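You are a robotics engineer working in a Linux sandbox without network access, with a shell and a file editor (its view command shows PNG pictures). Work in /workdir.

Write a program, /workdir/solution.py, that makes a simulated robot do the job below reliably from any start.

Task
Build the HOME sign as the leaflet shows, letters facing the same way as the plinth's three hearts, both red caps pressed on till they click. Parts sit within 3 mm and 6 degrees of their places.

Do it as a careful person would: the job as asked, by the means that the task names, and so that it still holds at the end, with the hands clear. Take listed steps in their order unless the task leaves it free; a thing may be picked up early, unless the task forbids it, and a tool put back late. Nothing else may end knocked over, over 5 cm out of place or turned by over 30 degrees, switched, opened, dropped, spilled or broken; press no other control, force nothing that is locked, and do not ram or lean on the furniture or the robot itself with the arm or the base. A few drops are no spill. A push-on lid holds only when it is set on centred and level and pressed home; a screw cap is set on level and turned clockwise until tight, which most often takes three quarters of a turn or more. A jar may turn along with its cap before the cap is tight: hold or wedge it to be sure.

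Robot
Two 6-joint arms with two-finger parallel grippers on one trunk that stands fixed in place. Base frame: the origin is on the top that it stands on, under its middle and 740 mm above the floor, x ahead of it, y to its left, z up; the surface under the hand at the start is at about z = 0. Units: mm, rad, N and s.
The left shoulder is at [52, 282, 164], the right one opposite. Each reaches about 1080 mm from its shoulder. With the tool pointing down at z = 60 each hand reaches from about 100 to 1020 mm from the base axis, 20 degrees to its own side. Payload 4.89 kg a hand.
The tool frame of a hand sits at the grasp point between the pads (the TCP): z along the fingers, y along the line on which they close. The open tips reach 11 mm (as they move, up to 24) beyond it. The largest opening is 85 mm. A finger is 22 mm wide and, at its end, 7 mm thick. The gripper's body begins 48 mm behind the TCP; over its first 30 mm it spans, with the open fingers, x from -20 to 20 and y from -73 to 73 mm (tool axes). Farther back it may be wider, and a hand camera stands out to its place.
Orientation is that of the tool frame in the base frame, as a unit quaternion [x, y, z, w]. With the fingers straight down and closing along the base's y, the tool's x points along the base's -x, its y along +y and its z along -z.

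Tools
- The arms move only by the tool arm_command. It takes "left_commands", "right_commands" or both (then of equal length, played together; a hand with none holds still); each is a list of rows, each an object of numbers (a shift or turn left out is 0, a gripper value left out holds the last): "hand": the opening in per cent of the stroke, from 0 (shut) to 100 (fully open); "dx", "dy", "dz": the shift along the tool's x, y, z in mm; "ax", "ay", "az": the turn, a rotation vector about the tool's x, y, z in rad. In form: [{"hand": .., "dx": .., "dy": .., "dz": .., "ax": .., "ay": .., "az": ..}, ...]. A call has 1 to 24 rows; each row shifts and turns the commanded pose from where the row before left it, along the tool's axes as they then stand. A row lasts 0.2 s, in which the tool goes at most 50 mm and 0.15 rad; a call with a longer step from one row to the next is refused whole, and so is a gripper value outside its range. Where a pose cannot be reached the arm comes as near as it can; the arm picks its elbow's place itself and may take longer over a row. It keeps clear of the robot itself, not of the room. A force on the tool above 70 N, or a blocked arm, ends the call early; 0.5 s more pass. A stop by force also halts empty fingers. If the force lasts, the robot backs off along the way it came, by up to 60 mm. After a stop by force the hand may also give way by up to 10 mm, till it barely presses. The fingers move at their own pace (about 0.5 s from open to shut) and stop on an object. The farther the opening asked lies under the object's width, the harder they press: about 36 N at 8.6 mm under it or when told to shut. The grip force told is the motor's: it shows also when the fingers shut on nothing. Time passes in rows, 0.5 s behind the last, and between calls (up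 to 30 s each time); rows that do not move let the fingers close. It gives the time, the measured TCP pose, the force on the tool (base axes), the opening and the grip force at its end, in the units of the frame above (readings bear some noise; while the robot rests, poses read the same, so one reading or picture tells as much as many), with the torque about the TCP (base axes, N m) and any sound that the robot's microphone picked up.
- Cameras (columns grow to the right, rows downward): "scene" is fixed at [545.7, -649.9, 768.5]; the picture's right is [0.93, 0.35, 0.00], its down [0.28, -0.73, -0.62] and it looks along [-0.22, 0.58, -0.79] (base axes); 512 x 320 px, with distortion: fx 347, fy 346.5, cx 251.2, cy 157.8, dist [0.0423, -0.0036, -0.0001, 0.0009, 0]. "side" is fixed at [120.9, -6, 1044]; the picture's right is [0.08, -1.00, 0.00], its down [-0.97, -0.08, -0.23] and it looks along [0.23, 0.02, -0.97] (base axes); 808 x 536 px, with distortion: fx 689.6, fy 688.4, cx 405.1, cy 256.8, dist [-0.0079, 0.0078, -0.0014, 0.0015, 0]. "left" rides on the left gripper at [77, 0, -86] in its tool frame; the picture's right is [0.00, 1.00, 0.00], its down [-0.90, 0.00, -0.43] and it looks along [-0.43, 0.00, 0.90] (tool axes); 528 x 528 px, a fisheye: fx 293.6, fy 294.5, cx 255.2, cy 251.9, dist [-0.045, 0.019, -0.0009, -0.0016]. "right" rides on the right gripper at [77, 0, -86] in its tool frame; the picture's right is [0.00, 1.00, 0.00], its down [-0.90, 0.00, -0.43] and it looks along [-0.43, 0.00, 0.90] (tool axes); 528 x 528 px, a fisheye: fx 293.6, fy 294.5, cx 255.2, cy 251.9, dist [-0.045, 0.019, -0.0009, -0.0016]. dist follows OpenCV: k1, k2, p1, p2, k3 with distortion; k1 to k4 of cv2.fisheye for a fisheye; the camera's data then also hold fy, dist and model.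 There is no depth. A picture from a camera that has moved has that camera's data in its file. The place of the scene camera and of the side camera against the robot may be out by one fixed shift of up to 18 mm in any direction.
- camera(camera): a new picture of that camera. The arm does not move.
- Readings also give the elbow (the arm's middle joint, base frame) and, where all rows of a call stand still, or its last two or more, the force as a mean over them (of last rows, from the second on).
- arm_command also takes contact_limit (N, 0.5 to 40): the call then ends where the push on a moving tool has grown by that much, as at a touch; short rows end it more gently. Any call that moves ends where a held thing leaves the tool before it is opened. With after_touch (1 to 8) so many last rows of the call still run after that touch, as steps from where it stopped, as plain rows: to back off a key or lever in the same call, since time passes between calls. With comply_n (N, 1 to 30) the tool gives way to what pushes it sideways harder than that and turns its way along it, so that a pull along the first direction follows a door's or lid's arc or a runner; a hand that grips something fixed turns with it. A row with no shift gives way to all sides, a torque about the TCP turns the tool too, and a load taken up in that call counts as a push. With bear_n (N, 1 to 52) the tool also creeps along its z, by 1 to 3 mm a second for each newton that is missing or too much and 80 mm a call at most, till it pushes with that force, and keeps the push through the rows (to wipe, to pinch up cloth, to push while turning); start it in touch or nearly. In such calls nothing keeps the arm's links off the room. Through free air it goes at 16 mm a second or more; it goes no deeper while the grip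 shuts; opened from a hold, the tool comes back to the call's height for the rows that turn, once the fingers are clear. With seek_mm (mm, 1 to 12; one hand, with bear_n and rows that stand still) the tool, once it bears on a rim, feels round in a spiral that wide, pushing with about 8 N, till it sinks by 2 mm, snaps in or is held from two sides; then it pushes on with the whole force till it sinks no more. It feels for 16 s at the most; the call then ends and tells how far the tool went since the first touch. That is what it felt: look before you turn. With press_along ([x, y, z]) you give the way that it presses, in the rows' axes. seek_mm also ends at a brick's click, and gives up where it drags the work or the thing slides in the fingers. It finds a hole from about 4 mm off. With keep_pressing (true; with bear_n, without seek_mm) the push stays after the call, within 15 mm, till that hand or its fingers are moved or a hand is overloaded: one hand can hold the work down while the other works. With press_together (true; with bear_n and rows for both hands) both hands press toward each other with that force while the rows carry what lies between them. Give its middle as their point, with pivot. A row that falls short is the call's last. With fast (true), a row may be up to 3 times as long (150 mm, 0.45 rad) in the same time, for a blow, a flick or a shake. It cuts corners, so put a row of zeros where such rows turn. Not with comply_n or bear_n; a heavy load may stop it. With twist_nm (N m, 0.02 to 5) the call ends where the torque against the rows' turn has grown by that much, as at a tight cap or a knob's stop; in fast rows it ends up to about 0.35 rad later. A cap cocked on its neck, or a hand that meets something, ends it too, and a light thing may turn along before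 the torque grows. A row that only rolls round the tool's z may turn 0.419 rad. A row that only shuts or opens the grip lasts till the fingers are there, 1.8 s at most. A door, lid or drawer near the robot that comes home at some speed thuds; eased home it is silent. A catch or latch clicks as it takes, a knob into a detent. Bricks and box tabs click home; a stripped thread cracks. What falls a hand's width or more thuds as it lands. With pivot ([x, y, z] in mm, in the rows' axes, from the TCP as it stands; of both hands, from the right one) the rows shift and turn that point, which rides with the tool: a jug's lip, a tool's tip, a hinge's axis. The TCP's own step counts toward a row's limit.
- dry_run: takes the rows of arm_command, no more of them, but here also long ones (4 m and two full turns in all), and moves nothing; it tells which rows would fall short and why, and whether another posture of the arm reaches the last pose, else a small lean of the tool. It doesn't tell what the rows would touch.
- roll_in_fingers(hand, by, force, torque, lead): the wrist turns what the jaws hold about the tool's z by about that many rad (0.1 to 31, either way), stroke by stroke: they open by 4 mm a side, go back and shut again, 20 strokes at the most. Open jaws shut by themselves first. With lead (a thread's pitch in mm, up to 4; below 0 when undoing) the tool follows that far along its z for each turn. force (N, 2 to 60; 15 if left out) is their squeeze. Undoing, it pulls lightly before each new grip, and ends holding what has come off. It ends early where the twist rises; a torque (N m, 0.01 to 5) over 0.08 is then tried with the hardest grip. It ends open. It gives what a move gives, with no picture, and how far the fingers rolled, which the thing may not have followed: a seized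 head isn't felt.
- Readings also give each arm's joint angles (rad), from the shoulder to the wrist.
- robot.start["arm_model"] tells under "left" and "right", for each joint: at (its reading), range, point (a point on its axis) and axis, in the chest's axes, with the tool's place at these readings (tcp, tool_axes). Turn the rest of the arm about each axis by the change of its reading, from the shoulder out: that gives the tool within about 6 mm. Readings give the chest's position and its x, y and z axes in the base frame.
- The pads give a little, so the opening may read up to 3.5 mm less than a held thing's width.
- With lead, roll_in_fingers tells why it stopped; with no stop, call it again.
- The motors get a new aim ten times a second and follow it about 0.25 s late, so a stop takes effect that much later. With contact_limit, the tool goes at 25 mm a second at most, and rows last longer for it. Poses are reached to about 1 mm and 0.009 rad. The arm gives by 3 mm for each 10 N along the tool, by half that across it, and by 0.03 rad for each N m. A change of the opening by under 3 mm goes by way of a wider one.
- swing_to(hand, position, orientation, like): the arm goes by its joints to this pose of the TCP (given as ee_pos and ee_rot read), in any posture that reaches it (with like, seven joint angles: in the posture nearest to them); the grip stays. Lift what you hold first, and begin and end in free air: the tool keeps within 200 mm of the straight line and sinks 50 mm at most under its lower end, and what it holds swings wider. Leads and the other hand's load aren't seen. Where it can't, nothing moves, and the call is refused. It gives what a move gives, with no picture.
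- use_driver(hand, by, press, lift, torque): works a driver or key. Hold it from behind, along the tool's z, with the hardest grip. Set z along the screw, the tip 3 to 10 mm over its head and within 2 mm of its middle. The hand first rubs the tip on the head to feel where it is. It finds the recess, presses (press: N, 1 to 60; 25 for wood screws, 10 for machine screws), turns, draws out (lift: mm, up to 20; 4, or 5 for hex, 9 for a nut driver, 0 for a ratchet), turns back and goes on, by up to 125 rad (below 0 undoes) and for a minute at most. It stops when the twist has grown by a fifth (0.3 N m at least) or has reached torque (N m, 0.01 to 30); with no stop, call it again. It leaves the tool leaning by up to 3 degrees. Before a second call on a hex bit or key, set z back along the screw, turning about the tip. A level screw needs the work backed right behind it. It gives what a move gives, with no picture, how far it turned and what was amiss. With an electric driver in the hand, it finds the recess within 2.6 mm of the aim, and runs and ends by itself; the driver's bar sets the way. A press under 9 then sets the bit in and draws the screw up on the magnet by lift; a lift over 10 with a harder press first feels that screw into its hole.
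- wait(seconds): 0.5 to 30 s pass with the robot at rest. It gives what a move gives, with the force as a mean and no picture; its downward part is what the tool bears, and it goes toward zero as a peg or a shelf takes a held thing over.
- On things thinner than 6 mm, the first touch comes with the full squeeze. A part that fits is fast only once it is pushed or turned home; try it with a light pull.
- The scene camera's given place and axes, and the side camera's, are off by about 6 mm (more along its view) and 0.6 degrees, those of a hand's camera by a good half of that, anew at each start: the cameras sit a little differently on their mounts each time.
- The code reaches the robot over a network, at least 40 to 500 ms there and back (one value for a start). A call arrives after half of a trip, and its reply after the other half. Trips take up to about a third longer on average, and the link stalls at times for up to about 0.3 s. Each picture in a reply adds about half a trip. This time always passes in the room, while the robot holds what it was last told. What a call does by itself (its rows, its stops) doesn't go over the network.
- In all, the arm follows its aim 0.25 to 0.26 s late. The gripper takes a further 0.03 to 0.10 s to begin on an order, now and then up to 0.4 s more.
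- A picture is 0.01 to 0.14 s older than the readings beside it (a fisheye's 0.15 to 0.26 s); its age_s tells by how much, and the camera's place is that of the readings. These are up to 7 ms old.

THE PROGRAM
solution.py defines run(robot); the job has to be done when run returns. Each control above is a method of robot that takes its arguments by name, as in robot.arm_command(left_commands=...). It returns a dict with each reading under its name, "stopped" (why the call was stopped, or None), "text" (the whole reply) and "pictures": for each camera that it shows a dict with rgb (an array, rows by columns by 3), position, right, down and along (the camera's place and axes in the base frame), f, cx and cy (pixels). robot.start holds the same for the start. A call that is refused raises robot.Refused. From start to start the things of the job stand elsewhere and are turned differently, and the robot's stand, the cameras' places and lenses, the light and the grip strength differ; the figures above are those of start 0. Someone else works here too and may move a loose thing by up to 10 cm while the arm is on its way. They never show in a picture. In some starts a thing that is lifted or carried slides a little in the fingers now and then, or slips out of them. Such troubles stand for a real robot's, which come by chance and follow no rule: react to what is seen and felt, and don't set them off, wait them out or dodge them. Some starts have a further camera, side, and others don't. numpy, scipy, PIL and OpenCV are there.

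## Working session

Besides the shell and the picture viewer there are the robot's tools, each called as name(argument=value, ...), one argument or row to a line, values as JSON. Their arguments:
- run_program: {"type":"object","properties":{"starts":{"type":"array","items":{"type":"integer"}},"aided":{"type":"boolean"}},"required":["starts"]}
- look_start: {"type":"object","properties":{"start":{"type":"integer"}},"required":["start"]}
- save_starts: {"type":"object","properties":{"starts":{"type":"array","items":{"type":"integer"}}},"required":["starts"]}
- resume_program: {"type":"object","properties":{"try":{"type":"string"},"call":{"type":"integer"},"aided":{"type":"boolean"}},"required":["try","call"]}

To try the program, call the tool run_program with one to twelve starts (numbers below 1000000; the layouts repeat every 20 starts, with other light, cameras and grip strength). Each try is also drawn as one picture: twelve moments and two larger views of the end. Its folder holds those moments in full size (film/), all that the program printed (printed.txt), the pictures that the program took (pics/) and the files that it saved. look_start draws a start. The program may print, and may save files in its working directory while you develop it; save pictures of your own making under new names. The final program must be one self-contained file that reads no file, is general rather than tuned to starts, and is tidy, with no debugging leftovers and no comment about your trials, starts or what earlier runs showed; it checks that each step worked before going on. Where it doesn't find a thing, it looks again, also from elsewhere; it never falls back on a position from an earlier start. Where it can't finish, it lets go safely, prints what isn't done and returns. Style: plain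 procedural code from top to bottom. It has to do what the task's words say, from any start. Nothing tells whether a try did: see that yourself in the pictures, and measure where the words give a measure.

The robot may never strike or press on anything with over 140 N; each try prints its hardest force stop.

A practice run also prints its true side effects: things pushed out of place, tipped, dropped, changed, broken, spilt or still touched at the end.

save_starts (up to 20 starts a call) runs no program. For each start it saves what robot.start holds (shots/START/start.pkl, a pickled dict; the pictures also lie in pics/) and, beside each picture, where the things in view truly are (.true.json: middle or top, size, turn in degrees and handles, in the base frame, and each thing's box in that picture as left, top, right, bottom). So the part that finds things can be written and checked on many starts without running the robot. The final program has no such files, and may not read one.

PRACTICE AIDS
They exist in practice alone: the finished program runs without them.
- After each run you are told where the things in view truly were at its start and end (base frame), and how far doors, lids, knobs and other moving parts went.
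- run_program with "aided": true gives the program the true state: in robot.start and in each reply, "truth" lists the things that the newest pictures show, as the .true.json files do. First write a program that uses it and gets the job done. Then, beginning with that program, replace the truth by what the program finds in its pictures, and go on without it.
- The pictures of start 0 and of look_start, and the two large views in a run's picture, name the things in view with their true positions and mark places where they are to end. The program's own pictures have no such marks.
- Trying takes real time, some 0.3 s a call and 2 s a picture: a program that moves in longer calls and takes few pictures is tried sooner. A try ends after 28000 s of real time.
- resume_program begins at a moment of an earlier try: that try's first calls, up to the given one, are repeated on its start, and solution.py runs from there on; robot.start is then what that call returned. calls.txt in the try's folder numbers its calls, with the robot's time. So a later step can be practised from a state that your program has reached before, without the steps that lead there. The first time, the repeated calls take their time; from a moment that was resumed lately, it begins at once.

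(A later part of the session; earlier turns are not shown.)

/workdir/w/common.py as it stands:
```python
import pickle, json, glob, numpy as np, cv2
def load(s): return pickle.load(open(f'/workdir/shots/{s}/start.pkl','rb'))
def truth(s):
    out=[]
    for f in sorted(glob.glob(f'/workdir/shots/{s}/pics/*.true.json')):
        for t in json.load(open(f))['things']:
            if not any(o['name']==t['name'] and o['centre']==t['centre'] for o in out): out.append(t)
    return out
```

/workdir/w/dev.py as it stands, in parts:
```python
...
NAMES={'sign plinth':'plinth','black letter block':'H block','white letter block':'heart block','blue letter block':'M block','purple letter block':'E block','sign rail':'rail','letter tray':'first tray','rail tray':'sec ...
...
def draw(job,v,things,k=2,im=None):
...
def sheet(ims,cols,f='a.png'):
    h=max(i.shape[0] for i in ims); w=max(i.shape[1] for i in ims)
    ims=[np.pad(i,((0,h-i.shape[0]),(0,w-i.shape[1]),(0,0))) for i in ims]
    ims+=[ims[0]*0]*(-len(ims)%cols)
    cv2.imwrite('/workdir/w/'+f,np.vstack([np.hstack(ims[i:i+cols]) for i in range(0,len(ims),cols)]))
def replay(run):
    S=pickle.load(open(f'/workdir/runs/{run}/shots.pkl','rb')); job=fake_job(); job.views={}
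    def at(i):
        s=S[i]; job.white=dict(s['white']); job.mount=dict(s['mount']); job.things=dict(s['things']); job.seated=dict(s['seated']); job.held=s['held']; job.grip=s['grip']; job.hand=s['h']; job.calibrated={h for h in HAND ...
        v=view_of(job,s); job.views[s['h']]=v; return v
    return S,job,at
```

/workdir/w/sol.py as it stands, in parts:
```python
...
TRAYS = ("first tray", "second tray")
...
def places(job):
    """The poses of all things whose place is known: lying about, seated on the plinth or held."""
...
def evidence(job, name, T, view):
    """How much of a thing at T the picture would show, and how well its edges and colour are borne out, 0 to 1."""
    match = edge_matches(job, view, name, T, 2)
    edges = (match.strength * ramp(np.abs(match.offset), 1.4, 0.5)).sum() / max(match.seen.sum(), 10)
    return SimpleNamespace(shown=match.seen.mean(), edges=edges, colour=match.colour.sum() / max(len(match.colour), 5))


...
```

```bash
cd /workdir; grep -n "no hand gets" runs/014_start54/log.txt | head -2; n=$(grep -n "no hand gets" runs/014_start54/log.txt | head -1 | cut -d: -f1); sed -n "$((n-60)),$((n+3))p" runs/014_start54/log.txt | cut -c1-260 | awk 'NR<22 || NR>55'; grep "dry:" runs/014_start5[04]/log.txt | sed 's/[0-9.]\+/N/g' | cut -c1-250 | sort | uniq -c | sort -rn | head
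```

```text
495:  !! TROUBLE no hand gets a grip on the second cap
765:  !! TROUBLE no hand gets a grip on the second cap
     cmd right 1 {} stop:  pos [ 287.8 -494.4   59.2] F [-0.1  0.4 -0.2] w 32.3 t 632.1
     dry: right hand would fall short: row 15 (row 15: the arm would meet the robot's body; short by 7.0 mm and 0.0 rad; no clear posture reaches the last pose from here; it does with the tool turned by [0.262,
     dry: right hand would fall short: row 15 (row 15: the arm would meet the robot's body; short by 7.0 mm and 0.0 rad; no clear posture reaches the last pose from here; it does with the tool turned by [0.262,
     dry: right hand would fall short: row 18 (row 18: the arm would meet the robot's body; short by 9.0 mm and 0.0 rad; no clear posture reaches the last pose from here; it does with the tool turned by [0.262,
     dry: right hand would fall short: row 18 (row 18: the arm would meet the robot's body; short by 10.0 mm and 0.0 rad; no clear posture reaches the last pose from here; it does with the tool turned by [0.262
     cmd right 1 {} stop:  pos [ 287.8 -494.4   59.2] F [-0.2 -0.1  0.5] w 32.3 t 633.9
     dry: right hand would fall short: row 16 (row 16: the arm would meet the robot's body; short by 7.0 mm and 0.0 rad; no clear posture reaches the last pose from here; it does with the tool turned by [-0.157
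     dry: right hand would fall short: row 16 (row 16: the arm would meet the robot's body; short by 7.0 mm and 0.0 rad; no clear posture reaches the last pose from here; it does with the tool turned by [-0.157
     dry: right hand would fall short: row 18 (row 18: the arm would meet the robot's body; short by 9.0 mm and 0.0 rad; no clear posture reaches the last pose from here; it does with the tool turned by [-0.157
     dry: right hand would fall short: row 18 (row 18: the arm would meet the robot's body; short by 9.0 mm and 0.0 rad; no clear posture reaches the last pose from here; it does with the tool turned by [-0.157
     cmd right 1 {} stop:  pos [ 287.8 -494.4   59.2] F [-0.5  0.   1. ] w 32.3 t 635.8
     dry: right hand would fall short: row 17 (row 17: the arm would meet the robot's body; short by 9.0 mm and 0.0 rad; no clear posture reaches the last pose from here; it does with the tool turned by [0.262,
     dry: right hand would fall short: row 17 (row 17: the arm would meet the robot's body; short by 9.0 mm and 0.0 rad; no clear posture reaches the last pose from here; it does with the tool turned by [0.262,
     dry: right hand would fall short: row 19 (row 19: the arm would meet the robot's body; short by 10.0 mm and 0.0 rad; no clear posture reaches the last pose from here; it does with the tool turned by [0.262
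     dry: right hand would fall short: row 19 (row 19: the arm would meet the robot's body; short by 10.0 mm and 0.0 rad; no clear posture reaches the last pose from here; it does with the tool turned by [0.262
     cmd right 1 {} stop:  pos [ 287.8 -494.4   59.2] F [1.  0.5 0.2] w 32.3 t 637.6
     dry: right hand would fall short: row 17 (row 17: the arm would meet the robot's body; short by 9.0 mm and 0.0 rad; no clear posture reaches the last pose from here; it does with the tool turned by [-0.209
     dry: right hand would fall short: row 17 (row 17: the arm would meet the robot's body; short by 9.0 mm and 0.0 rad; no clear posture reaches the last pose from here; it does with the tool turned by [-0.209
     dry: right hand would fall short: row 20 (row 20: the arm would meet the robot's body; short by 9.0 mm and 0.0 rad; no clear posture reaches the last pose from here; it does with the tool turned by [-0.209
     dry: right hand would fall short: row 20 (row 20: the arm would meet the robot's body; short by 9.0 mm and 0.0 rad; no clear posture reaches the last pose from here; it does with the tool turned by [-0.209
     cmd right 1 {} stop:  pos [ 287.8 -494.4   59.2] F [0.3 0.2 0.2] w 38.5 t 639.7
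     cmd right 1 {} stop:  pos [ 287.8 -494.4   59.2] F [-0.5 -0.5 -0.9] w 32.3 t 653.6
     dry: right hand would fall short: row 24 (row 24: the arm would meet the robot's body; short by 9.0 mm and 0.0 rad; no clear posture reaches the last pose from here; it does with the tool turned by [-0.157
     dry: right hand would fall short: row 24 (row 24: the arm would meet the robot's body; short by 9.0 mm and 0.0 rad; no clear posture reaches the last pose from here; it does with the tool turned by [-0.157
     dry: right hand would fall short: row 24 (row 24: the arm would meet the robot's body; short by 10.0 mm and 0.0 rad; no clear posture reaches the last pose from here; it does with the tool turned by [-0.15
     dry: right hand would fall short: row 24 (row 24: the arm would meet the robot's body; short by 10.0 mm and 0.0 rad; no clear posture reaches the last pose from here; it does with the tool turned by [-0.15
  !! TROUBLE no hand gets a grip on the second cap
> recover   @676
     cmd right 1 {} stop:  pos [ 287.8 -494.4   59.2] F [ 0.2 -0.5 -0.2] w 36.3 t 657.5
     cmd right 1 {} stop:  pos [ 286.9 -492.8  190.6] F [-0.8  0.5 -1.2] w 84.9 t 661.8
   2264 runs/N_startN/logNtxt:     dry: right hand would fall short: row N (row N: the arm would meet the robot's body; short by N mm and N rad; no clear posture reaches the last pose from here; it does with the tool turned by [-N
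    812 runs/N_startN/logNtxt:     dry: right hand would fall short: row N, N (row N: the arm would meet the robot's body; short by N mm and N rad; no clear posture reaches the last pose from here; it does with the tool turned by [N
    713 runs/N_startN/logNtxt:     dry: right hand would fall short: row N, N (row N: the arm would meet the robot's body; short by N mm and N rad; no clear posture reaches the last pose from here; it does with the tool turned by [-N
    583 runs/N_startN/logNtxt:     dry: right hand would fall short: row N (row N: the arm would meet the robot's body; short by N mm and N rad; no clear posture reaches the last pose from here; it does with the tool turned by [N,
    311 runs/N_startN/logNtxt:     dry: right hand would fall short: row N, N (row N: the arm would meet the robot's body; short by N mm and N rad; no clear posture reaches the last pose from here; it does with the tool turned by [-
    267 runs/N_startN/logNtxt:     dry: right hand would fall short: row N (row N: the arm would meet the robot's body; short by N mm and N rad; no clear posture reaches the last pose from here; it does with the tool turned by [N
    208 runs/N_startN/logNtxt:     dry: right hand would fall short: row N, N, N (row N: the arm would meet the robot's body; short by N mm and N rad; no clear posture reaches the last pose from here; it does with the tool turned b
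    178 runs/N_startN/logNtxt:     dry: right hand would fall short: row N (row N: the arm would meet the robot's body; short by N mm and N rad; no clear posture reaches the last pose from here; it does with the tool turned by [-N,
    108 runs/N_startN/logNtxt:     dry: right hand would fall short: row N (row N: the arm would meet the robot's body; short by N mm and N rad; no clear posture reaches the last pose from here; it does with the tool turned by [N, 
     72 runs/N_startN/logNtxt:     dry: right hand would fall short: row N (row N: the arm would meet the robot's body; short by N mm and N rad; no clear posture reaches the last pose from here; it does with the tool turned by [N, N
```

```bash
cd /workdir; sed -n 1,26p runs/014_start51/log.txt | cut -c1-200; sed -n 188,262p runs/014_start51/log.txt | cut -c1-240
```

```text
> first_look   @0
   picture 0 left T(345.0 148.8 300.1|y180.0 t0.0)
   picture 1 right T(343.8 -150.2 300.6|y-179.9 t0.1)
    stock: first tray new T(334.7 99.7 8.0|y81.4 t0.0) 
    stock: plinth new T(147.1 -220.7 16.4|y140.9 t0.4) err [ 2.12 -0.69 -2.6 ] yaw -0.1 (true tilt 0)
    stock: second tray new T(319.9 -549.1 8.0|y106.3 t0.0) 
> calibrate  right  @7
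   picture 2 right T(85.4 -192.5 134.9|y157.3 t0.3)
   picture 3 right T(244.2 -234.9 134.2|y62.7 t0.4)
   picture 4 right T(239.9 -319.6 197.0|y-107.9 t0.4)
   picture 5 right T(210.5 -243.8 133.7|y-22.5 t0.4)
   picture 6 right T(46.7 -205.4 137.0|y-117.1 t0.3)
   picture 7 right T(173.0 -124.1 134.8|y4.5 t0.1)
  !! TROUBLE the right camera's views of the plinth do not agree
> recover   @32
     cmd right 1 {} stop:  pos [ 173.5 -123.9  190.7] F [-0.6  0.4  0.4] w 85.2 t 60.2
   picture 8 right T(173.5 -123.9 190.8|y4.5 t0.1)
    stock: plinth new T(144.4 -218.4 18.7|y140.9 t0.1) err [-0.59  1.56 -0.29] yaw -0.1 (true tilt 0)
> calibrate  right  @37
   picture 9 right T(207.2 -244.1 134.7|y-22.1 t0.3)
   picture 10 right T(47.3 -204.9 137.4|y-117.6 t0.3)
   picture 11 right T(62.2 -179.4 162.3|y72.6 t17.2)
   picture 12 right T(81.4 -194.7 135.5|y157.2 t0.2)
   picture 13 right T(245.3 -233.9 136.5|y62.9 t0.3)
   picture 14 right T(131.5 -119.8 136.5|y26.9 t0.3)
 mount [ 1.68 -0.11 -0.67] [ 1.32 -1.75 -4.36] [0.95, 0.91, 0.85, 0.93, 0.85, 0.88]
       cmd right 1 {} stop:  pos [  85.7 -172.1  115.5] F [ 0.5 -0.9  0.4] w 85.1 t 436.3
  > check_seat  E block  @301
     picture 50 right T(85.7 -172.1 115.5|y141.0 t1.4)
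> fetch  rail  @303
  > study  rail  @303
     picture 51 right T(338.9 -481.2 129.9|y135.0 t0.1)
     picture 52 right T(349.9 -482.7 129.9|y22.6 t0.3)
   studied rail T(341.4 -484.4 18.3|y160.5 t13.7) err [-0.6  -0.39 -0.73] yaw 0.5 (true tilt 6) [0.9, 0.88]
     dry: right hand would fall short: row 19 (row 19: the arm would meet the robot's body; short by 8.0 mm and 0.0 rad; another posture of the arm reaches the last pose)
     cmd right 1 {} stop:  pos [ 349.9 -482.7  129.9] F [ 0.4 -0.8 -0.2] w 41.9 t 451.1
  > pick  rail plan(right T(343.0 -480.1 37.8|y159.7 t13.2) w26 gap8 grip[-0.   -0.   20.07]) {'chances': 4} @316
     picture 53 right T(345.1 -469.3 85.1|y159.6 t13.3)
     settle 0.7 calls 3 from [ 0.56  6.23 27.88] to [0.16 0.13 0.48] mrad [ 4.02 -1.03 -6.6 ]
       cmd right 6 {'contact_limit': 6} stop: stopped in row 6 (right hand): TOUCH pos [ 344.6 -480.9   41. ] F [ 0.1 -0.3  2.2] w 42.4 t 464.0
    !! TROUBLE the fingers met something on their way to the rail
> recover   @322
     cmd right 1 {} stop:  pos [ 344.  -480.    40.9] F [ 0.4 -0.4  0.9] w 46.4 t 466.8
     cmd right 1 {} stop:  pos [ 343.  -478.7  190. ] F [-0.5 -0.7  0.2] w 85.1 t 470.9
   picture 54 right T(343.0 -478.7 190.0|y159.4 t13.1)
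    stock: rail from T(341.4 -484.1 18.2|y160.6 t13.7) T(317.7 -502.9 18.6|y160.0 t0.1) err [ 0.69  0.15 -0.41] yaw -0.0 (true tilt 0)
> fetch  rail  @328
  > study  rail  @328
     picture 55 right T(288.0 -503.0 113.9|y180.0 t14.6)
     picture 56 right T(329.4 -474.6 189.7|y67.8 t0.3)
   studied rail T(317.4 -502.5 19.8|y160.0 t0.1) err [0.41 0.47 0.8 ] yaw 0.0 (true tilt 0) [0.76, 0.99]
     dry: right hand would fall short: row 15, 16, 17, 18, 19, 20, 21, 22, 23, 24 (row 15: the arm would meet the robot's body; short by 16.0 mm and 0.227 rad; another posture of the arm reaches the last pose)
     cmd right 1 {} stop:  pos [ 329.4 -474.6  189.6] F [-0.4 -0.6  0.1] w 42.1 t 484.5
  > pick  rail plan(right T(317.4 -502.5 39.9|y-20.0 t0.1) w26 gap8 grip[ 0.   -0.   20.07]) {'chances': 4} @341
     picture 57 right T(317.2 -501.7 89.2|y-19.9 t0.5)
     settle 0.7 calls 2 from [-0.26  0.51 29.57] to [ 0.14 -0.19  0.07] mrad [-3.01 -6.36  3.46]
       cmd right 6 {'contact_limit': 6} stop:  pos [ 318.2 -501.5   39.3] F [ 0.2 -0.7  0.6] w 42.1 t 495.1
     settle 0.4 calls 3 from [ 0.73  0.76 -0.33] to [ 0.13 -0.14 -0.03] mrad [ 1.97 -1.15 -2.45]
       cmd right 1 {} stop:  pos [ 317.6 -502.4   39.7] F [ 0.9  0.1 -0.8] w 26.2 t 499.5
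> insert  T(146.2 -219.8 83.9|y141.0 t0.0)  @352
  > line_up  T(0.0 0.0 65.0|y0.0 t0.0)  @352
       cmd right 7 {} stop: stopped in row 7 (right hand): the held thing left the tool pos [ 145.6 -219.2  146.4] F [-0.6 -0.4 -0.7] w 0.1 t 515.5
    !! TROUBLE the right hand did not arrive: stopped in row 7 (right hand): the held thing left the tool; the commanded pose is now the measured one
> recover   @356
     cmd right 1 {} stop:  pos [ 145.8 -218.8  189.9] F [-1.1 -0.7  0.3] w 85.2 t 520.8
   picture 58 right T(145.8 -218.8 189.9|y-38.9 t0.1)
    stock: rail new T(57.2 -335.5 13.9|y146.0 t0.1) err [7.17 0.55 7.94] yaw 0.0 (true tilt 0)
> fetch  rail  @361
  > study  rail  @361
    > park  right  @361
     picture 59 left T(109.8 -284.4 284.0|y45.0 t0.1)
       dry: left hand would fall short: row 6, 7, 8, 9 (row 6: the arm would meet the other arm; short by 20.0 mm and 0.105 rad; no clear posture reaches the last pose from here)
       dry: left hand would fall short: row 5, 6, 7, 8, 9 (row 5: the arm would meet the other arm; short by 7.0 mm and 0.035 rad; no clear posture reaches the last pose from here)
       dry: left hand would fall short: row 6, 7, 8, 9 (row 6: the arm would meet the other arm; short by 20.0 mm and 0.105 rad; no clear posture reaches the last pose from here)
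       dry: left hand would fall short: row 5, 6, 7, 8, 9 (row 5: the arm would meet the other arm; short by 7.0 mm and 0.035 rad; no clear posture reaches the last pose from here)
       dry: left hand would fall short: row 8, 9, 10, 11 (row 8: the arm would meet the other arm; short by 15.0 mm and 0.14 rad; no clear posture reaches the last pose from here)
       dry: left hand would fall short: row 8, 9, 10, 11 (row 8: the arm would meet the other arm; short by 16.0 mm and 0.14 rad; no clear posture reaches the last pose from here)
       dry: left hand would fall short: row 8, 9, 10, 11 (row 8: the arm would meet the other arm; short by 15.0 mm and 0.14 rad; no clear posture reaches the last pose from here)
       dry: left hand would fall short: row 8, 9, 10, 11 (row 8: the arm would meet the other arm; short by 16.0 mm and 0.14 rad; no clear posture reaches the last pose from here)
       dry: left hand would fall short: row 6, 7, 8, 9 (row 6: the arm would meet the other arm; short by 23.0 mm and 0.14 rad; no clear posture reaches the last pose from here)
       dry: left hand would fall short: row 5, 6, 7, 8, 9 (row 5: the arm would meet the other arm; short by 4.0 mm and 0.017 rad; no clear posture reaches the last pose from here)
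       dry: left hand would fall short: row 6, 7, 8, 9, 10, 11 (row 6: the arm would meet the other arm; short by 8.0 mm and 0.07 rad; no clear posture reaches the last pose from here)
       dry: left hand would fall short: row 6, 7, 8, 9, 10, 11 (row 6: the arm would meet the other arm; short by 10.0 mm and 0.087 rad; no clear posture reaches the last pose from here)
       dry: left hand would fall short: row 6, 7, 8, 9 (row 6: the arm would meet the other arm; short by 23.0 mm and 0.122 rad; no clear posture reaches the last pose from here)
       dry: left hand would fall short: row 5, 6, 7, 8, 9 (row 5: the arm would meet the other arm; short by 12.0 mm and 0.07 rad; no clear posture reaches the last pose from here)
       dry: left hand would fall short: row 6, 7, 8, 9 (row 6: the arm would meet the other arm; short by 23.0 mm and 0.122 rad; no clear posture reaches the last pose from here)
       dry: left hand would fall short: row 5, 6, 7, 8, 9 (row 5: the arm would meet the other arm; short by 12.0 mm and 0.07 rad; no clear posture reaches the last pose from here)
       dry: left hand would fall short: row 8, 9, 10, 11, 12 (row 8: the arm would meet the other arm; short by 13.0 mm and 0.122 rad; no clear posture reaches the last pose from here)
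       dry: left hand would fall short: row 8, 9, 10, 11, 12 (row 8: the arm would meet the other arm; short by 13.0 mm and 0.122 rad; no clear posture reaches the last pose from here)
       dry: left hand would fall short: row 8, 9, 10, 11, 12 (row 8: the arm would meet the other arm; short by 13.0 mm and 0.122 rad; no clear posture reaches the last pose from here)
       dry: left hand would fall short: row 8, 9, 10, 11, 12 (row 8: the arm would meet the other arm; short by 13.0 mm and 0.122 rad; no clear posture reaches the last pose from here)
    > park  left  @389
       dry: right hand would fall short: row 21, 22, 23, 24 (row 21: the arm would meet the robot's body; short by 12.0 mm and 0.105 rad; no clear posture reaches the last pose from here; it does with the tool tu
       dry: right hand would fall short: row 22, 23, 24 (row 22: the arm would meet the robot's body; short by 7.0 mm and 0.07 rad; no clear posture reaches the last pose from here; it does with the tool turned b
       dry: right hand would fall short: row 21, 22, 23, 24 (row 21: the arm would meet the robot's body; short by 12.0 mm and 0.105 rad; no clear posture reaches the last pose from here; it does with the tool tu
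       dry: right hand would fall short: row 22, 23, 24 (row 22: the arm would meet the robot's body; short by 7.0 mm and 0.07 rad; no clear posture reaches the last pose from here; it does with the tool turned b
       dry: right hand would fall short: row 22, 23, 24 (row 22: the arm would meet the robot's body; short by 11.0 mm and 0.087 rad; no clear posture reaches the last pose from here; it does with the tool turned
       dry: right hand would fall short: row 22, 23, 24 (row 22: the arm would meet the robot's body; short by 6.0 mm and 0.052 rad; no clear posture reaches the last pose from here; it does with the tool turned 
       dry: right hand would fall short: row 22, 23, 24 (row 22: the arm would meet the robot's body; short by 11.0 mm and 0.087 rad; no clear posture reaches the last pose from here; it does with the tool turned
       dry: right hand would fall short: row 22, 23, 24 (row 22: the arm would meet the robot's body; short by 6.0 mm and 0.052 rad; no clear posture reaches the last pose from here; it does with the tool turned 
     picture 60 right T(42.3 -241.4 170.4|y4.7 t14.4)
```

View /workdir/runs/014_start51/film.png

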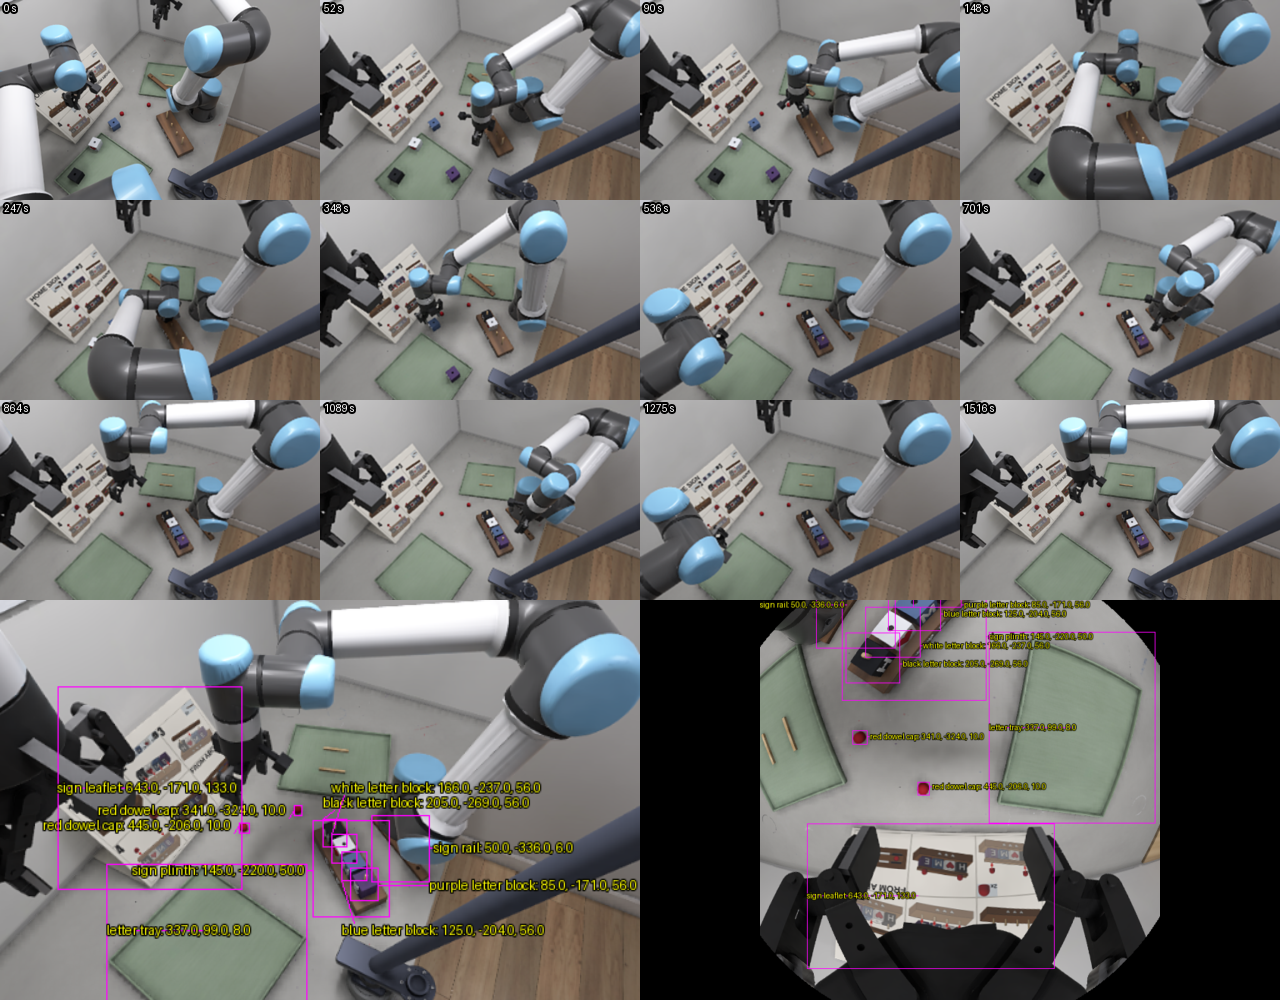

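```bash
cd /workdir; sed -n 50,135p runs/014_start57/log.txt | cut -c1-220 | grep -v "^ *> recover"; sed -n 1,30p runs/014_start59/log.txt | cut -c1-200; sed -n 130,160p runs/014_start59/log.txt | cut -c1-250
```

```text
   studied H block T(336.3 165.3 27.3|y-63.0 t0.1) err [ 0.3  -0.68  0.35] yaw 0.0 (true tilt 0) [0.89, 0.88]
     cmd left 1 {} stop:  pos [353.  200.5  85. ] F [-0.6  1.  -0.1] w 60.5 t 182.1
  > pick  H block plan(left T(336.3 165.3 42.6|y27.0 t0.1) w44 gap8 grip[ 0.    0.   15.23]) {'chances': 4} @92
     picture 20 left T(335.6 166.0 90.9|y27.1 t0.2)
     settle 0.7 calls 3 from [-0.78  0.78 12.61] to [ 0.42  0.68 -0.09] mrad [ 1.79  2.8  -1.75]
       cmd left 9 {'contact_limit': 6} stop:  pos [336.2 163.6  41.7] F [ 0.3 -0.8  0.6] w 60.5 t 196.2
     settle 0.4 calls 3 from [-0.14 -1.52 -0.59] to [-0.14 -0.32  0.61] mrad [-1.15 -2.02  4.09]
       cmd left 1 {} stop:  pos [336.1 164.9  42.9] F [0.3 0.3 3.6] w 44.1 t 202.1
> insert  T(287.8 -91.1 56.0|y-176.2 t0.0)  @104
  > line_up  T(-78.0 0.0 37.0|y-0.0 t0.0)  @104
     picture 21 left T(288.3 -90.1 160.7|y-86.4 t0.1)
      !! TROUBLE the H block sits oddly in the fingers
   picture 22 left T(287.6 -91.6 191.6|y-86.4 t0.1)
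> insert  T(287.8 -91.1 56.0|y-176.2 t0.0)  @114
  > line_up  T(-78.0 0.0 37.0|y-0.0 t0.0)  @114
     picture 23 left T(287.3 -89.3 158.3|y-86.4 t0.1)
      !! TROUBLE the H block sits oddly in the fingers
   picture 24 left T(288.9 -88.0 191.2|y-86.4 t0.1)
> insert  T(287.8 -91.1 56.0|y-176.2 t0.0)  @123
  > line_up  T(-78.0 0.0 37.0|y-0.0 t0.0)  @123
     picture 25 left T(286.3 -91.3 159.8|y-85.9 t0.1)
      !! TROUBLE the H block sits oddly in the fingers
   picture 26 left T(286.2 -91.6 190.4|y-85.9 t0.1)
> insert  T(287.8 -91.1 56.0|y-176.2 t0.0)  @132
  > line_up  T(-78.0 0.0 37.0|y-0.0 t0.0)  @132
     picture 27 left T(288.4 -89.2 160.7|y-86.4 t0.6)
      !! TROUBLE the H block sits oddly in the fingers
   picture 28 left T(289.5 -91.0 188.6|y-86.4 t0.6)
> put_down   @140
   picture 29 left T(278.3 -199.8 99.2|y-86.4 t0.5)
   settle 1.5 calls 1 from [-1.68 -0.11 26.36] to [ 0.52 -0.31 -1.34] mrad [-3.5  2.7  0. ]
     cmd left 11 {'contact_limit': 4} stop: stopped in row 4 (left hand): TOUCH pos [ 280.1 -198.8   62.4] F [-0.4  0.   0.8] w 44.1 t 274.3
  > let_go   @147
       cmd left 1 {} stop:  pos [ 280.1 -198.8   62.3] F [-1.1  1.  -0.5] w 52.8 t 275.7
       cmd left 1 {} stop:  pos [ 280.4 -199.4  110.7] F [ 0.3 -0.2 -0.2] w 84.9 t 279.6
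   picture 30 left T(280.6 -198.4 191.0|y-86.4 t0.1)
    stock: H block new T(279.9 -199.6 20.5|y3.7 t0.2) err [-0.07  0.42 -1.48] yaw 179.7 (true tilt 0)
> fetch  H block  @153
  > study  H block  @153
     picture 31 left T(279.7 -239.9 77.0|y-89.8 t0.2)
     picture 32 left T(317.6 -185.2 79.1|y22.5 t0.1)
     faces [T(279.9 -200.3 22.3|y-176.1 t0.3),0.00]
     picture 33 left T(242.4 -183.3 81.1|y157.5 t0.0)
     faces [T(279.9 -200.0 22.1|y-176.5 t0.2),18.31]
   studied H block T(279.9 -200.0 22.1|y-176.5 t0.2) err [-0.05  0.01  0.12] yaw -0.5 (true tilt 0) [0.98, 0.71, 0.88]
     cmd left 1 {} stop:  pos [ 242.4 -183.3   81.1] F [0.1 0.2 0.3] w 60.4 t 316.2
  > pick  H block plan(left T(279.9 -200.0 37.4|y-176.5 t0.0) w44 gap8 grip[-0.    0.   15.23]) {'chances': 4} @170
     picture 34 left T(279.9 -199.7 88.4|y-176.6 t0.2)
     settle 0.7 calls 2 from [-0.09  0.42 15.28] to [ 0.21 -0.28 -0.92] mrad [-0.5   0.35  0.  ]
       cmd left 9 {'contact_limit': 6} stop:  pos [ 280.8 -200.4   38.1] F [ 0.   0.4 -0.9] w 60.4 t 328.7
     settle 0.4 calls 2 from [ 0.8  -0.29  0.98] to [-0.3   0.11 -0.42] mrad [-0.5   0.35  0.  ]
       cmd left 1 {} stop:  pos [ 279.7 -200.    36.8] F [0.7 0.2 0.1] w 44.0 t 333.3
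> insert  T(287.8 -91.1 56.0|y-176.2 t0.0)  @180
  > line_up  T(-78.0 0.0 37.0|y-0.0 t0.0)  @180
     picture 35 left T(288.5 -90.3 157.9|y-176.3 t0.1)
      !! TROUBLE the H block sits oddly in the fingers
   picture 36 left T(288.4 -91.5 189.0|y-176.3 t0.1)
> insert  T(287.8 -91.1 56.0|y-176.2 t0.0)  @189
  > line_up  T(-78.0 0.0 37.0|y-0.0 t0.0)  @189
     picture 37 left T(286.5 -91.0 161.3|y-176.3 t0.3)
      !! TROUBLE the H block sits oddly in the fingers
   picture 38 left T(285.9 -91.4 189.5|y-176.3 t0.1)
> insert  T(287.8 -91.1 56.0|y-176.2 t0.0)  @198
  > line_up  T(-78.0 0.0 37.0|y-0.0 t0.0)  @198
     picture 39 left T(288.7 -90.5 157.9|y-176.3 t0.3)
      !! TROUBLE the H block sits oddly in the fingers
   picture 40 left T(288.7 -91.3 190.2|y-176.3 t0.0)
> insert  T(287.8 -91.1 56.0|y-176.2 t0.0)  @207
  > line_up  T(-78.0 0.0 37.0|y-0.0 t0.0)  @207
     picture 41 left T(287.7 -90.7 158.1|y-175.8 t0.5)
      !! TROUBLE the H block sits oddly in the fingers
   picture 42 left T(287.5 -90.5 190.6|y-175.8 t0.6)
> put_down   @215
   picture 43 left T(279.1 -201.5 97.8|y-175.8 t0.2)
   settle 1.5 calls 2 from [-0.65 -1.48 25.89] to [1.15 0.12 1.09] mrad [ 6.16 -0.96 -2.01]
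     cmd left 11 {'contact_limit': 4} stop: stopped in row 4 (left hand): TOUCH pos [ 281.5 -200.    63.7] F [-1.2  0.1  0.6] w 44.0 t 398.8
  > let_go   @223
       cmd left 1 {} stop:  pos [ 281.6 -200.    63.7] F [-0.4  0.  -0.4] w 53.1 t 400.2
> first_look   @0
   picture 0 left T(344.1 150.1 298.8|y180.0 t0.0)
   picture 1 right T(343.3 -150.8 300.8|y180.0 t0.0)
    stock: first tray new T(348.4 -322.5 8.0|y97.4 t0.0) 
    stock: plinth new T(320.4 -16.3 16.8|y91.4 t0.4) err [ 0.42  1.65 -2.22] yaw -179.6 (true tilt 0)
    stock: second tray new T(349.8 307.9 8.0|y91.0 t0.0) 
> calibrate  right  @7
   picture 2 right T(300.7 -80.7 131.7|y-112.4 t0.1)
   picture 3 right T(409.1 -65.0 134.4|y40.0 t0.1)
    stock: plinth from T(323.3 -16.4 17.9|y90.7 t0.2) T(317.2 -18.9 17.7|y90.7 t0.6) err [-2.79 -0.93 -1.29] yaw 179.7 (true tilt 0)
   picture 4 right T(218.7 -33.4 136.3|y117.1 t0.3)
   picture 5 right T(321.1 47.5 136.2|y90.2 t0.1)
   picture 6 right T(342.1 -118.3 134.9|y-4.8 t0.2)
   picture 7 right T(342.0 79.1 135.8|y4.7 t0.1)
  !! TROUBLE the right camera's views of the plinth do not agree
> recover   @33
     cmd right 1 {} stop:  pos [344.6  79.4 187.7] F [ 0.6 -0.7 -1.1] w 85.1 t 56.3
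   picture 8 right T(344.6 79.4 187.7|y4.7 t0.1)
    stock: plinth new T(316.3 -17.3 17.5|y90.9 t0.4) err [-3.71  0.69 -1.53] yaw 179.9 (true tilt 0)
> calibrate  right  @38
   picture 9 right T(341.7 45.4 135.0|y67.7 t0.1)
   picture 10 right T(230.8 29.9 135.7|y-139.9 t0.3)
    stock: plinth from T(317.3 -20.6 17.8|y90.7 t0.5) T(323.1 -18.1 17.9|y90.8 t0.3) err [ 3.07 -0.15 -1.1 ] yaw 179.8 (true tilt 0)
   picture 11 right T(421.7 -5.4 135.3|y-62.9 t0.3)
   picture 12 right T(320.5 -81.7 136.0|y-89.6 t0.5)
   picture 13 right T(295.3 78.6 135.0|y175.0 t0.1)
   picture 14 right T(296.7 -116.0 133.8|y-175.1 t0.5)
 mount [ 1.04 -3.66 -2.13] [-5.77  2.22 -6.49] [0.9, 0.93, 0.88, 0.9, 0.85, 0.89]
 picture 15 right T(343.3 -151.4 300.1|y-179.8 t0.5)
  stock: H block new T(377.3 216.0 24.8|y2.3 t0.2) err [ 0.35  1.96 -2.21] yaw 90.3 (true tilt 0)
     settle calls 5 from [-0.61  2.95 53.73] to [ 0.49 -0.05  0.03] mrad [1.9  0.1  0.87]
     picture 41 left T(321.1 -44.4 105.4|y91.2 t1.1)
     grip [-0.74  0.13 15.34] tilt(y) 0.9 {'shown': 0.81, 'edges': 0.93, 'colour': 0.85} plinth T(320.2 -18.3 19.0|y-88.8 t0.0) {'shown': 0.4, 'edges': 0.92, 'colour': 1.0}
     settle calls 4 from [ 0.61 -0.52  0.09] to [-0.29  0.18 -0.61] mrad [ 2.14 -0.18  0.11]
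   height over 33.39
     cmd left 10 {'contact_limit': 8} stop:  pos [321.3 -44.   71.6] F [-4.2 -0.1  6. ] w 44.0 t 329.3
   height over 0.29
   height over 0.29
  > let_go   @233
       cmd left 1 {} stop:  pos [321.2 -43.9  71.6] F [ 0.2  0.  -0.3] w 53.9 t 330.7
       cmd left 1 {} stop:  pos [320.8 -43.8 112.8] F [-0.4 -0.7  0.8] w 84.9 t 333.7
  > check_seat  M block  @236
     picture 42 left T(320.8 -43.8 112.8|y91.2 t1.1)
> fetch  E block  @238
  > study  E block  @238
       dry: left hand would fall short: row 13, 14, 15 (row 13: the arm would meet the robot's body; short by 15.0 mm and 0.0 rad; another posture of the arm reaches the last pose)
    !! TROUBLE the left hand did not arrive: it fell short
> recover   @241
     cmd left 1 {} stop:  pos [261.  393.7 125.3] F [ 0.7  0.4 -0.1] w 84.9 t 341.6
     cmd left 1 {} stop:  pos [262.8 397.5 190.8] F [ 0.8 -0.3  0.1] w 84.9 t 344.6
   picture 43 left T(262.8 397.5 190.9|y90.0 t0.2)
> fetch  E block  @247
  > study  E block  @247
       dry: left hand would fall short: row 4, 5, 6 (row 4: the arm would meet the robot's body; short by 13.0 mm and 0.0 rad; another posture of the arm reaches the last pose)
       dry: left hand would fall short: row 4, 5, 6 (row 4: the arm would meet the robot's body; short by 13.0 mm and 0.0 rad; another posture of the arm reaches the last pose)
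       dry: left hand would fall short: row 4, 5, 6 (row 4: the arm would meet the robot's body; short by 16.0 mm and 0.0 rad; another posture of the arm reaches the last pose)
       dry: left hand would fall short: row 4, 5, 6 (row 4: the arm would meet the robot's body; short by 16.0 mm and 0.0 rad; another posture of the arm reaches the last pose)
     picture 44 left T(272.3 396.4 85.0|y67.4 t0.1)
     picture 45 left T(286.6 328.0 85.3|y-44.9 t0.1)
     faces [T(258.7 359.0 27.0|y-117.4 t0.2),0.00]
       dry: left hand would fall short: row 15, 16, 17 (row 15: the arm would meet the robot's body; short by 3.0 mm and 0.052 rad; no clear posture reaches the last pose from here; it does with the tool turned b
```

```bash
cd /workdir/w; cat > t10.py <<'EOF'
from dev import *
S,job,at=replay(sys.argv[1])
ims=[]
for i in map(int,sys.argv[2:]):
    v=at(i); ims.append(draw(job,v,{n:T for n,T in places(job).items() if n not in TRAYS+('leaflet',)},k=2)[100:1000,100:950])
    tr={t['name']:(t['centre'],t['yaw'],t['tilt']) for t in S[i]['truth']}
    if job.held: print(i,job.held,places(job)[job.held][:3,3],[x for n,x in tr.items() if NAMES.get(n)==job.held],evidence(job,job.held,places(job)[job.held],v))
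sheet(ims,2)
EOF
python3 t10.py 014_start57 21 29 35 43; sed -n 135,200p ../runs/014_start57/log.txt | cut -c1-220
```

```text
21 H block [288.3  -90.4  144.86] [([288.0, -91.0, 124.0], -176.0, 1)] namespace(shown=np.float64(0.8070175438596491), edges=np.float64(0.17490220240462798), colour=np.float32(0.30939353))
29 H block [ 278.25 -200.01   83.36] [([278.0, -200.0, 59.0], -176.0, 0)] namespace(shown=np.float64(0.8070175438596491), edges=np.float64(0.20809550999596127), colour=np.float32(0.2887138))
35 H block [288.77 -90.28 142.99] [([289.0, -91.0, 122.0], -176.0, 2)] namespace(shown=np.float64(0.8070175438596491), edges=np.float64(0.14697092080423232), colour=np.float32(0.21133275))
43 H block [ 279.4  -201.54   82.89] [([280.0, -201.0, 57.0], -176.0, 1)] namespace(shown=np.float64(0.8070175438596491), edges=np.float64(0.18373760622068216), colour=np.float32(0.18752237))
       cmd left 1 {} stop:  pos [ 281.6 -200.    63.7] F [-0.4  0.  -0.4] w 53.1 t 400.2
       cmd left 1 {} stop:  pos [ 280.1 -199.9  108.1] F [ 0.8  0.  -0.6] w 85.2 t 403.9
   picture 44 left T(281.4 -200.5 189.9|y-175.8 t0.5)
    stock: H block new T(282.5 -200.4 20.5|y4.3 t0.4) err [ 0.51 -0.43 -1.5 ] yaw -179.7 (true tilt 0)
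    stock: rail from T(377.9 -530.9 11.2|y150.9 t38.8) T(380.8 -538.0 11.2|y151.4 t38.7) err [ 2.82 -9.03 -4.85] yaw 0.4 (true tilt 27)
> fetch  heart block  @229
  > study  heart block  @229
    > park  left  @229
     picture 45 right T(406.7 -225.7 80.9|y179.9 t0.3)
     picture 46 right T(463.1 -183.7 75.6|y67.3 t0.1)
     faces [T(447.5 -222.2 22.2|y-73.1 t0.2),49.26]
   studied heart block T(447.5 -222.2 22.2|y-73.1 t0.2) err [ 0.51 -0.18  0.22] yaw -1.1 (true tilt 0) [0.9, 0.9]
     cmd right 1 {} stop:  pos [ 463.1 -183.7   75.5] F [ 1.   0.1 -0.2] w 59.6 t 436.8
  > pick  heart block plan(right T(447.5 -222.2 37.5|y106.9 t0.1) w44 gap8 grip[ 0.    0.   15.23]) {'chances': 4} @245
     picture 47 right T(446.8 -221.4 88.3|y107.0 t0.2)
     settle 0.7 calls 4 from [-1.05  0.59 14.89] to [-0.55  0.29  0.29] mrad [-3.62 -7.07 -1.82]
       cmd right 10 {'contact_limit': 6} stop:  pos [ 448.  -223.6   37.5] F [0.6 0.4 0.2] w 59.6 t 452.2
     settle 0.4 calls 8 from [ 0.21 -1.51  0.09] to [ 0.81 -1.11  0.19] mrad [ 3.51  2.58 -1.83]
       cmd right 1 {} stop:  pos [ 448.  -222.7   37.5] F [-0.2  0.9  0.2] w 43.9 t 465.1
> insert  T(235.9 -94.5 56.0|y-176.2 t0.0)  @263
  > line_up  T(-26.0 0.0 37.0|y-0.0 t0.0)  @263
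     picture 48 right T(235.4 -95.3 158.8|y3.9 t0.4)
     grip [ 1.76  0.47 15.28] tilt(y) 0.9 {'shown': 0.81, 'edges': 0.98, 'colour': 0.62} plinth T(209.9 -96.2 19.0|y-176.2 t0.0) {'shown': 0.46, 'edges': 0.88, 'colour': 1.0}
     settle calls 4 from [ 1.15 -1.06 53.56] to [-0.15 -0.26  0.06] mrad [-1.88 -3.7   1.12]
     picture 49 right T(234.2 -94.5 105.3|y3.9 t1.2)
     grip [ 1.75  0.57 15.  ] tilt(y) 0.9 {'shown': 0.81, 'edges': 1.0, 'colour': 0.92} plinth T(210.3 -96.3 19.0|y-176.2 t0.0) {'shown': 0.56, 'edges': 0.92, 'colour': 0.97}
     settle calls 5 from [-0.11 -0.47  0.33] to [-0.21  0.43 -0.47] mrad [ 1.47 -1.13  1.93]
   height over 33.53
     cmd right 10 {'contact_limit': 8} stop: stopped in row 10 (right hand): TOUCH pos [234.7 -94.1  71.6] F [-0.7 -0.1  1.4] w 43.9 t 499.5
   height over 0.63
   height over 0.63
  > let_go   @280
       cmd right 1 {} stop:  pos [234.7 -94.2  71.6] F [ 0.  -0.5 -0.9] w 53.5 t 500.9
       cmd right 1 {} stop:  pos [233.4 -95.1 115. ] F [ 0.2 -0.3  0. ] w 84.9 t 504.4
  > check_seat  heart block  @283
     picture 50 right T(233.4 -95.1 115.0|y3.9 t0.9)
> fetch  M block  @285
  > study  M block  @285
     picture 51 right T(251.0 186.4 84.5|y-0.2 t0.3)
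     picture 52 right T(195.5 147.4 86.1|y-112.3 t0.2)
     faces [T(211.7 184.1 27.3|y-28.1 t0.1),30.11]
   studied M block T(211.7 184.1 27.3|y-28.1 t0.1) err [0.72 0.08 0.31] yaw -0.1 (true tilt 0) [0.93, 0.97]
     cmd right 1 {} stop:  pos [195.5 147.4  86.1] F [-0.3 -0.6 -0.4] w 60.0 t 525.0
  > pick  M block plan(right T(211.7 184.1 42.5|y-28.1 t0.1) w44 gap8 grip[ 0.    0.   15.23]) {'chances': 4} @297
     picture 53 right T(212.5 181.9 93.1|y-28.4 t0.2)
     settle 0.7 calls 3 from [ 0.73 -1.96 14.67] to [-0.17  0.74 -0.43] mrad [ 0.48 -1.24  0.8 ]
       cmd right 9 {'contact_limit': 6} stop:  pos [210.5 183.3  42.4] F [ 0.5 -0.1  0.2] w 60.0 t 540.5
     settle 0.4 calls 3 from [-1.15 -0.56 -0.03] to [ 0.55  0.04 -0.13] mrad [ 0.48 -1.24  0.8 ]
       cmd right 1 {} stop:  pos [211.7 183.9  42.5] F [ 0.7 -0.2  0.3] w 44.0 t 546.7
> insert  T(184.7 -98.0 56.0|y-176.2 t0.0)  @309
  > line_up  T(26.0 0.0 37.0|y-0.0 t0.0)  @309
       cmd right 22 {} stop: stopped in row 4 (right hand): the held thing left the tool pos [210.7 170.7 159.9] F [ 1.2  0.8 -0.3] w 0.1 t 551.9
    !! TROUBLE the right hand did not arrive: stopped in row 4 (right hand): the held thing left the tool; the commanded pose is now the measured one
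> recover   @311
     cmd right 1 {} stop:  pos [211.9 171.  189.8] F [0.4 0.2 0.5] w 84.9 t 558.2
   picture 54 right T(211.9 171.0 189.8|y-34.9 t0.6)
    stock: M block new T(281.9 196.9 25.9|y67.2 t0.0) err [-0.12 -0.14 -1.07] yaw -98.8 (true tilt 90)
> fetch  M block  @316
  > study  M block  @316
     picture 55 right T(308.7 166.2 84.4|y-44.9 t0.0)
     picture 56 right T(297.6 236.8 86.2|y67.3 t0.3)
     faces [T(282.0 196.7 27.3|y-107.7 t89.7),11.87]
   studied M block T(282.0 196.7 27.3|y-107.7 t89.7) err [ 0.   -0.3   0.26] yaw 86.3 (true tilt 90) [0.84, 0.87]
  > park  right  @325
     cmd left 1 {} stop:  pos [345.7 152.3 301.7] F [0.1 0.1 0.2] w 60.5 t 596.1
  > pick  M block plan(left T(285.1 204.2 40.2|y-112.6 t32.0) w44 gap8 grip[ 0.   -0.   15.23]) {'chances': 0} @333
```

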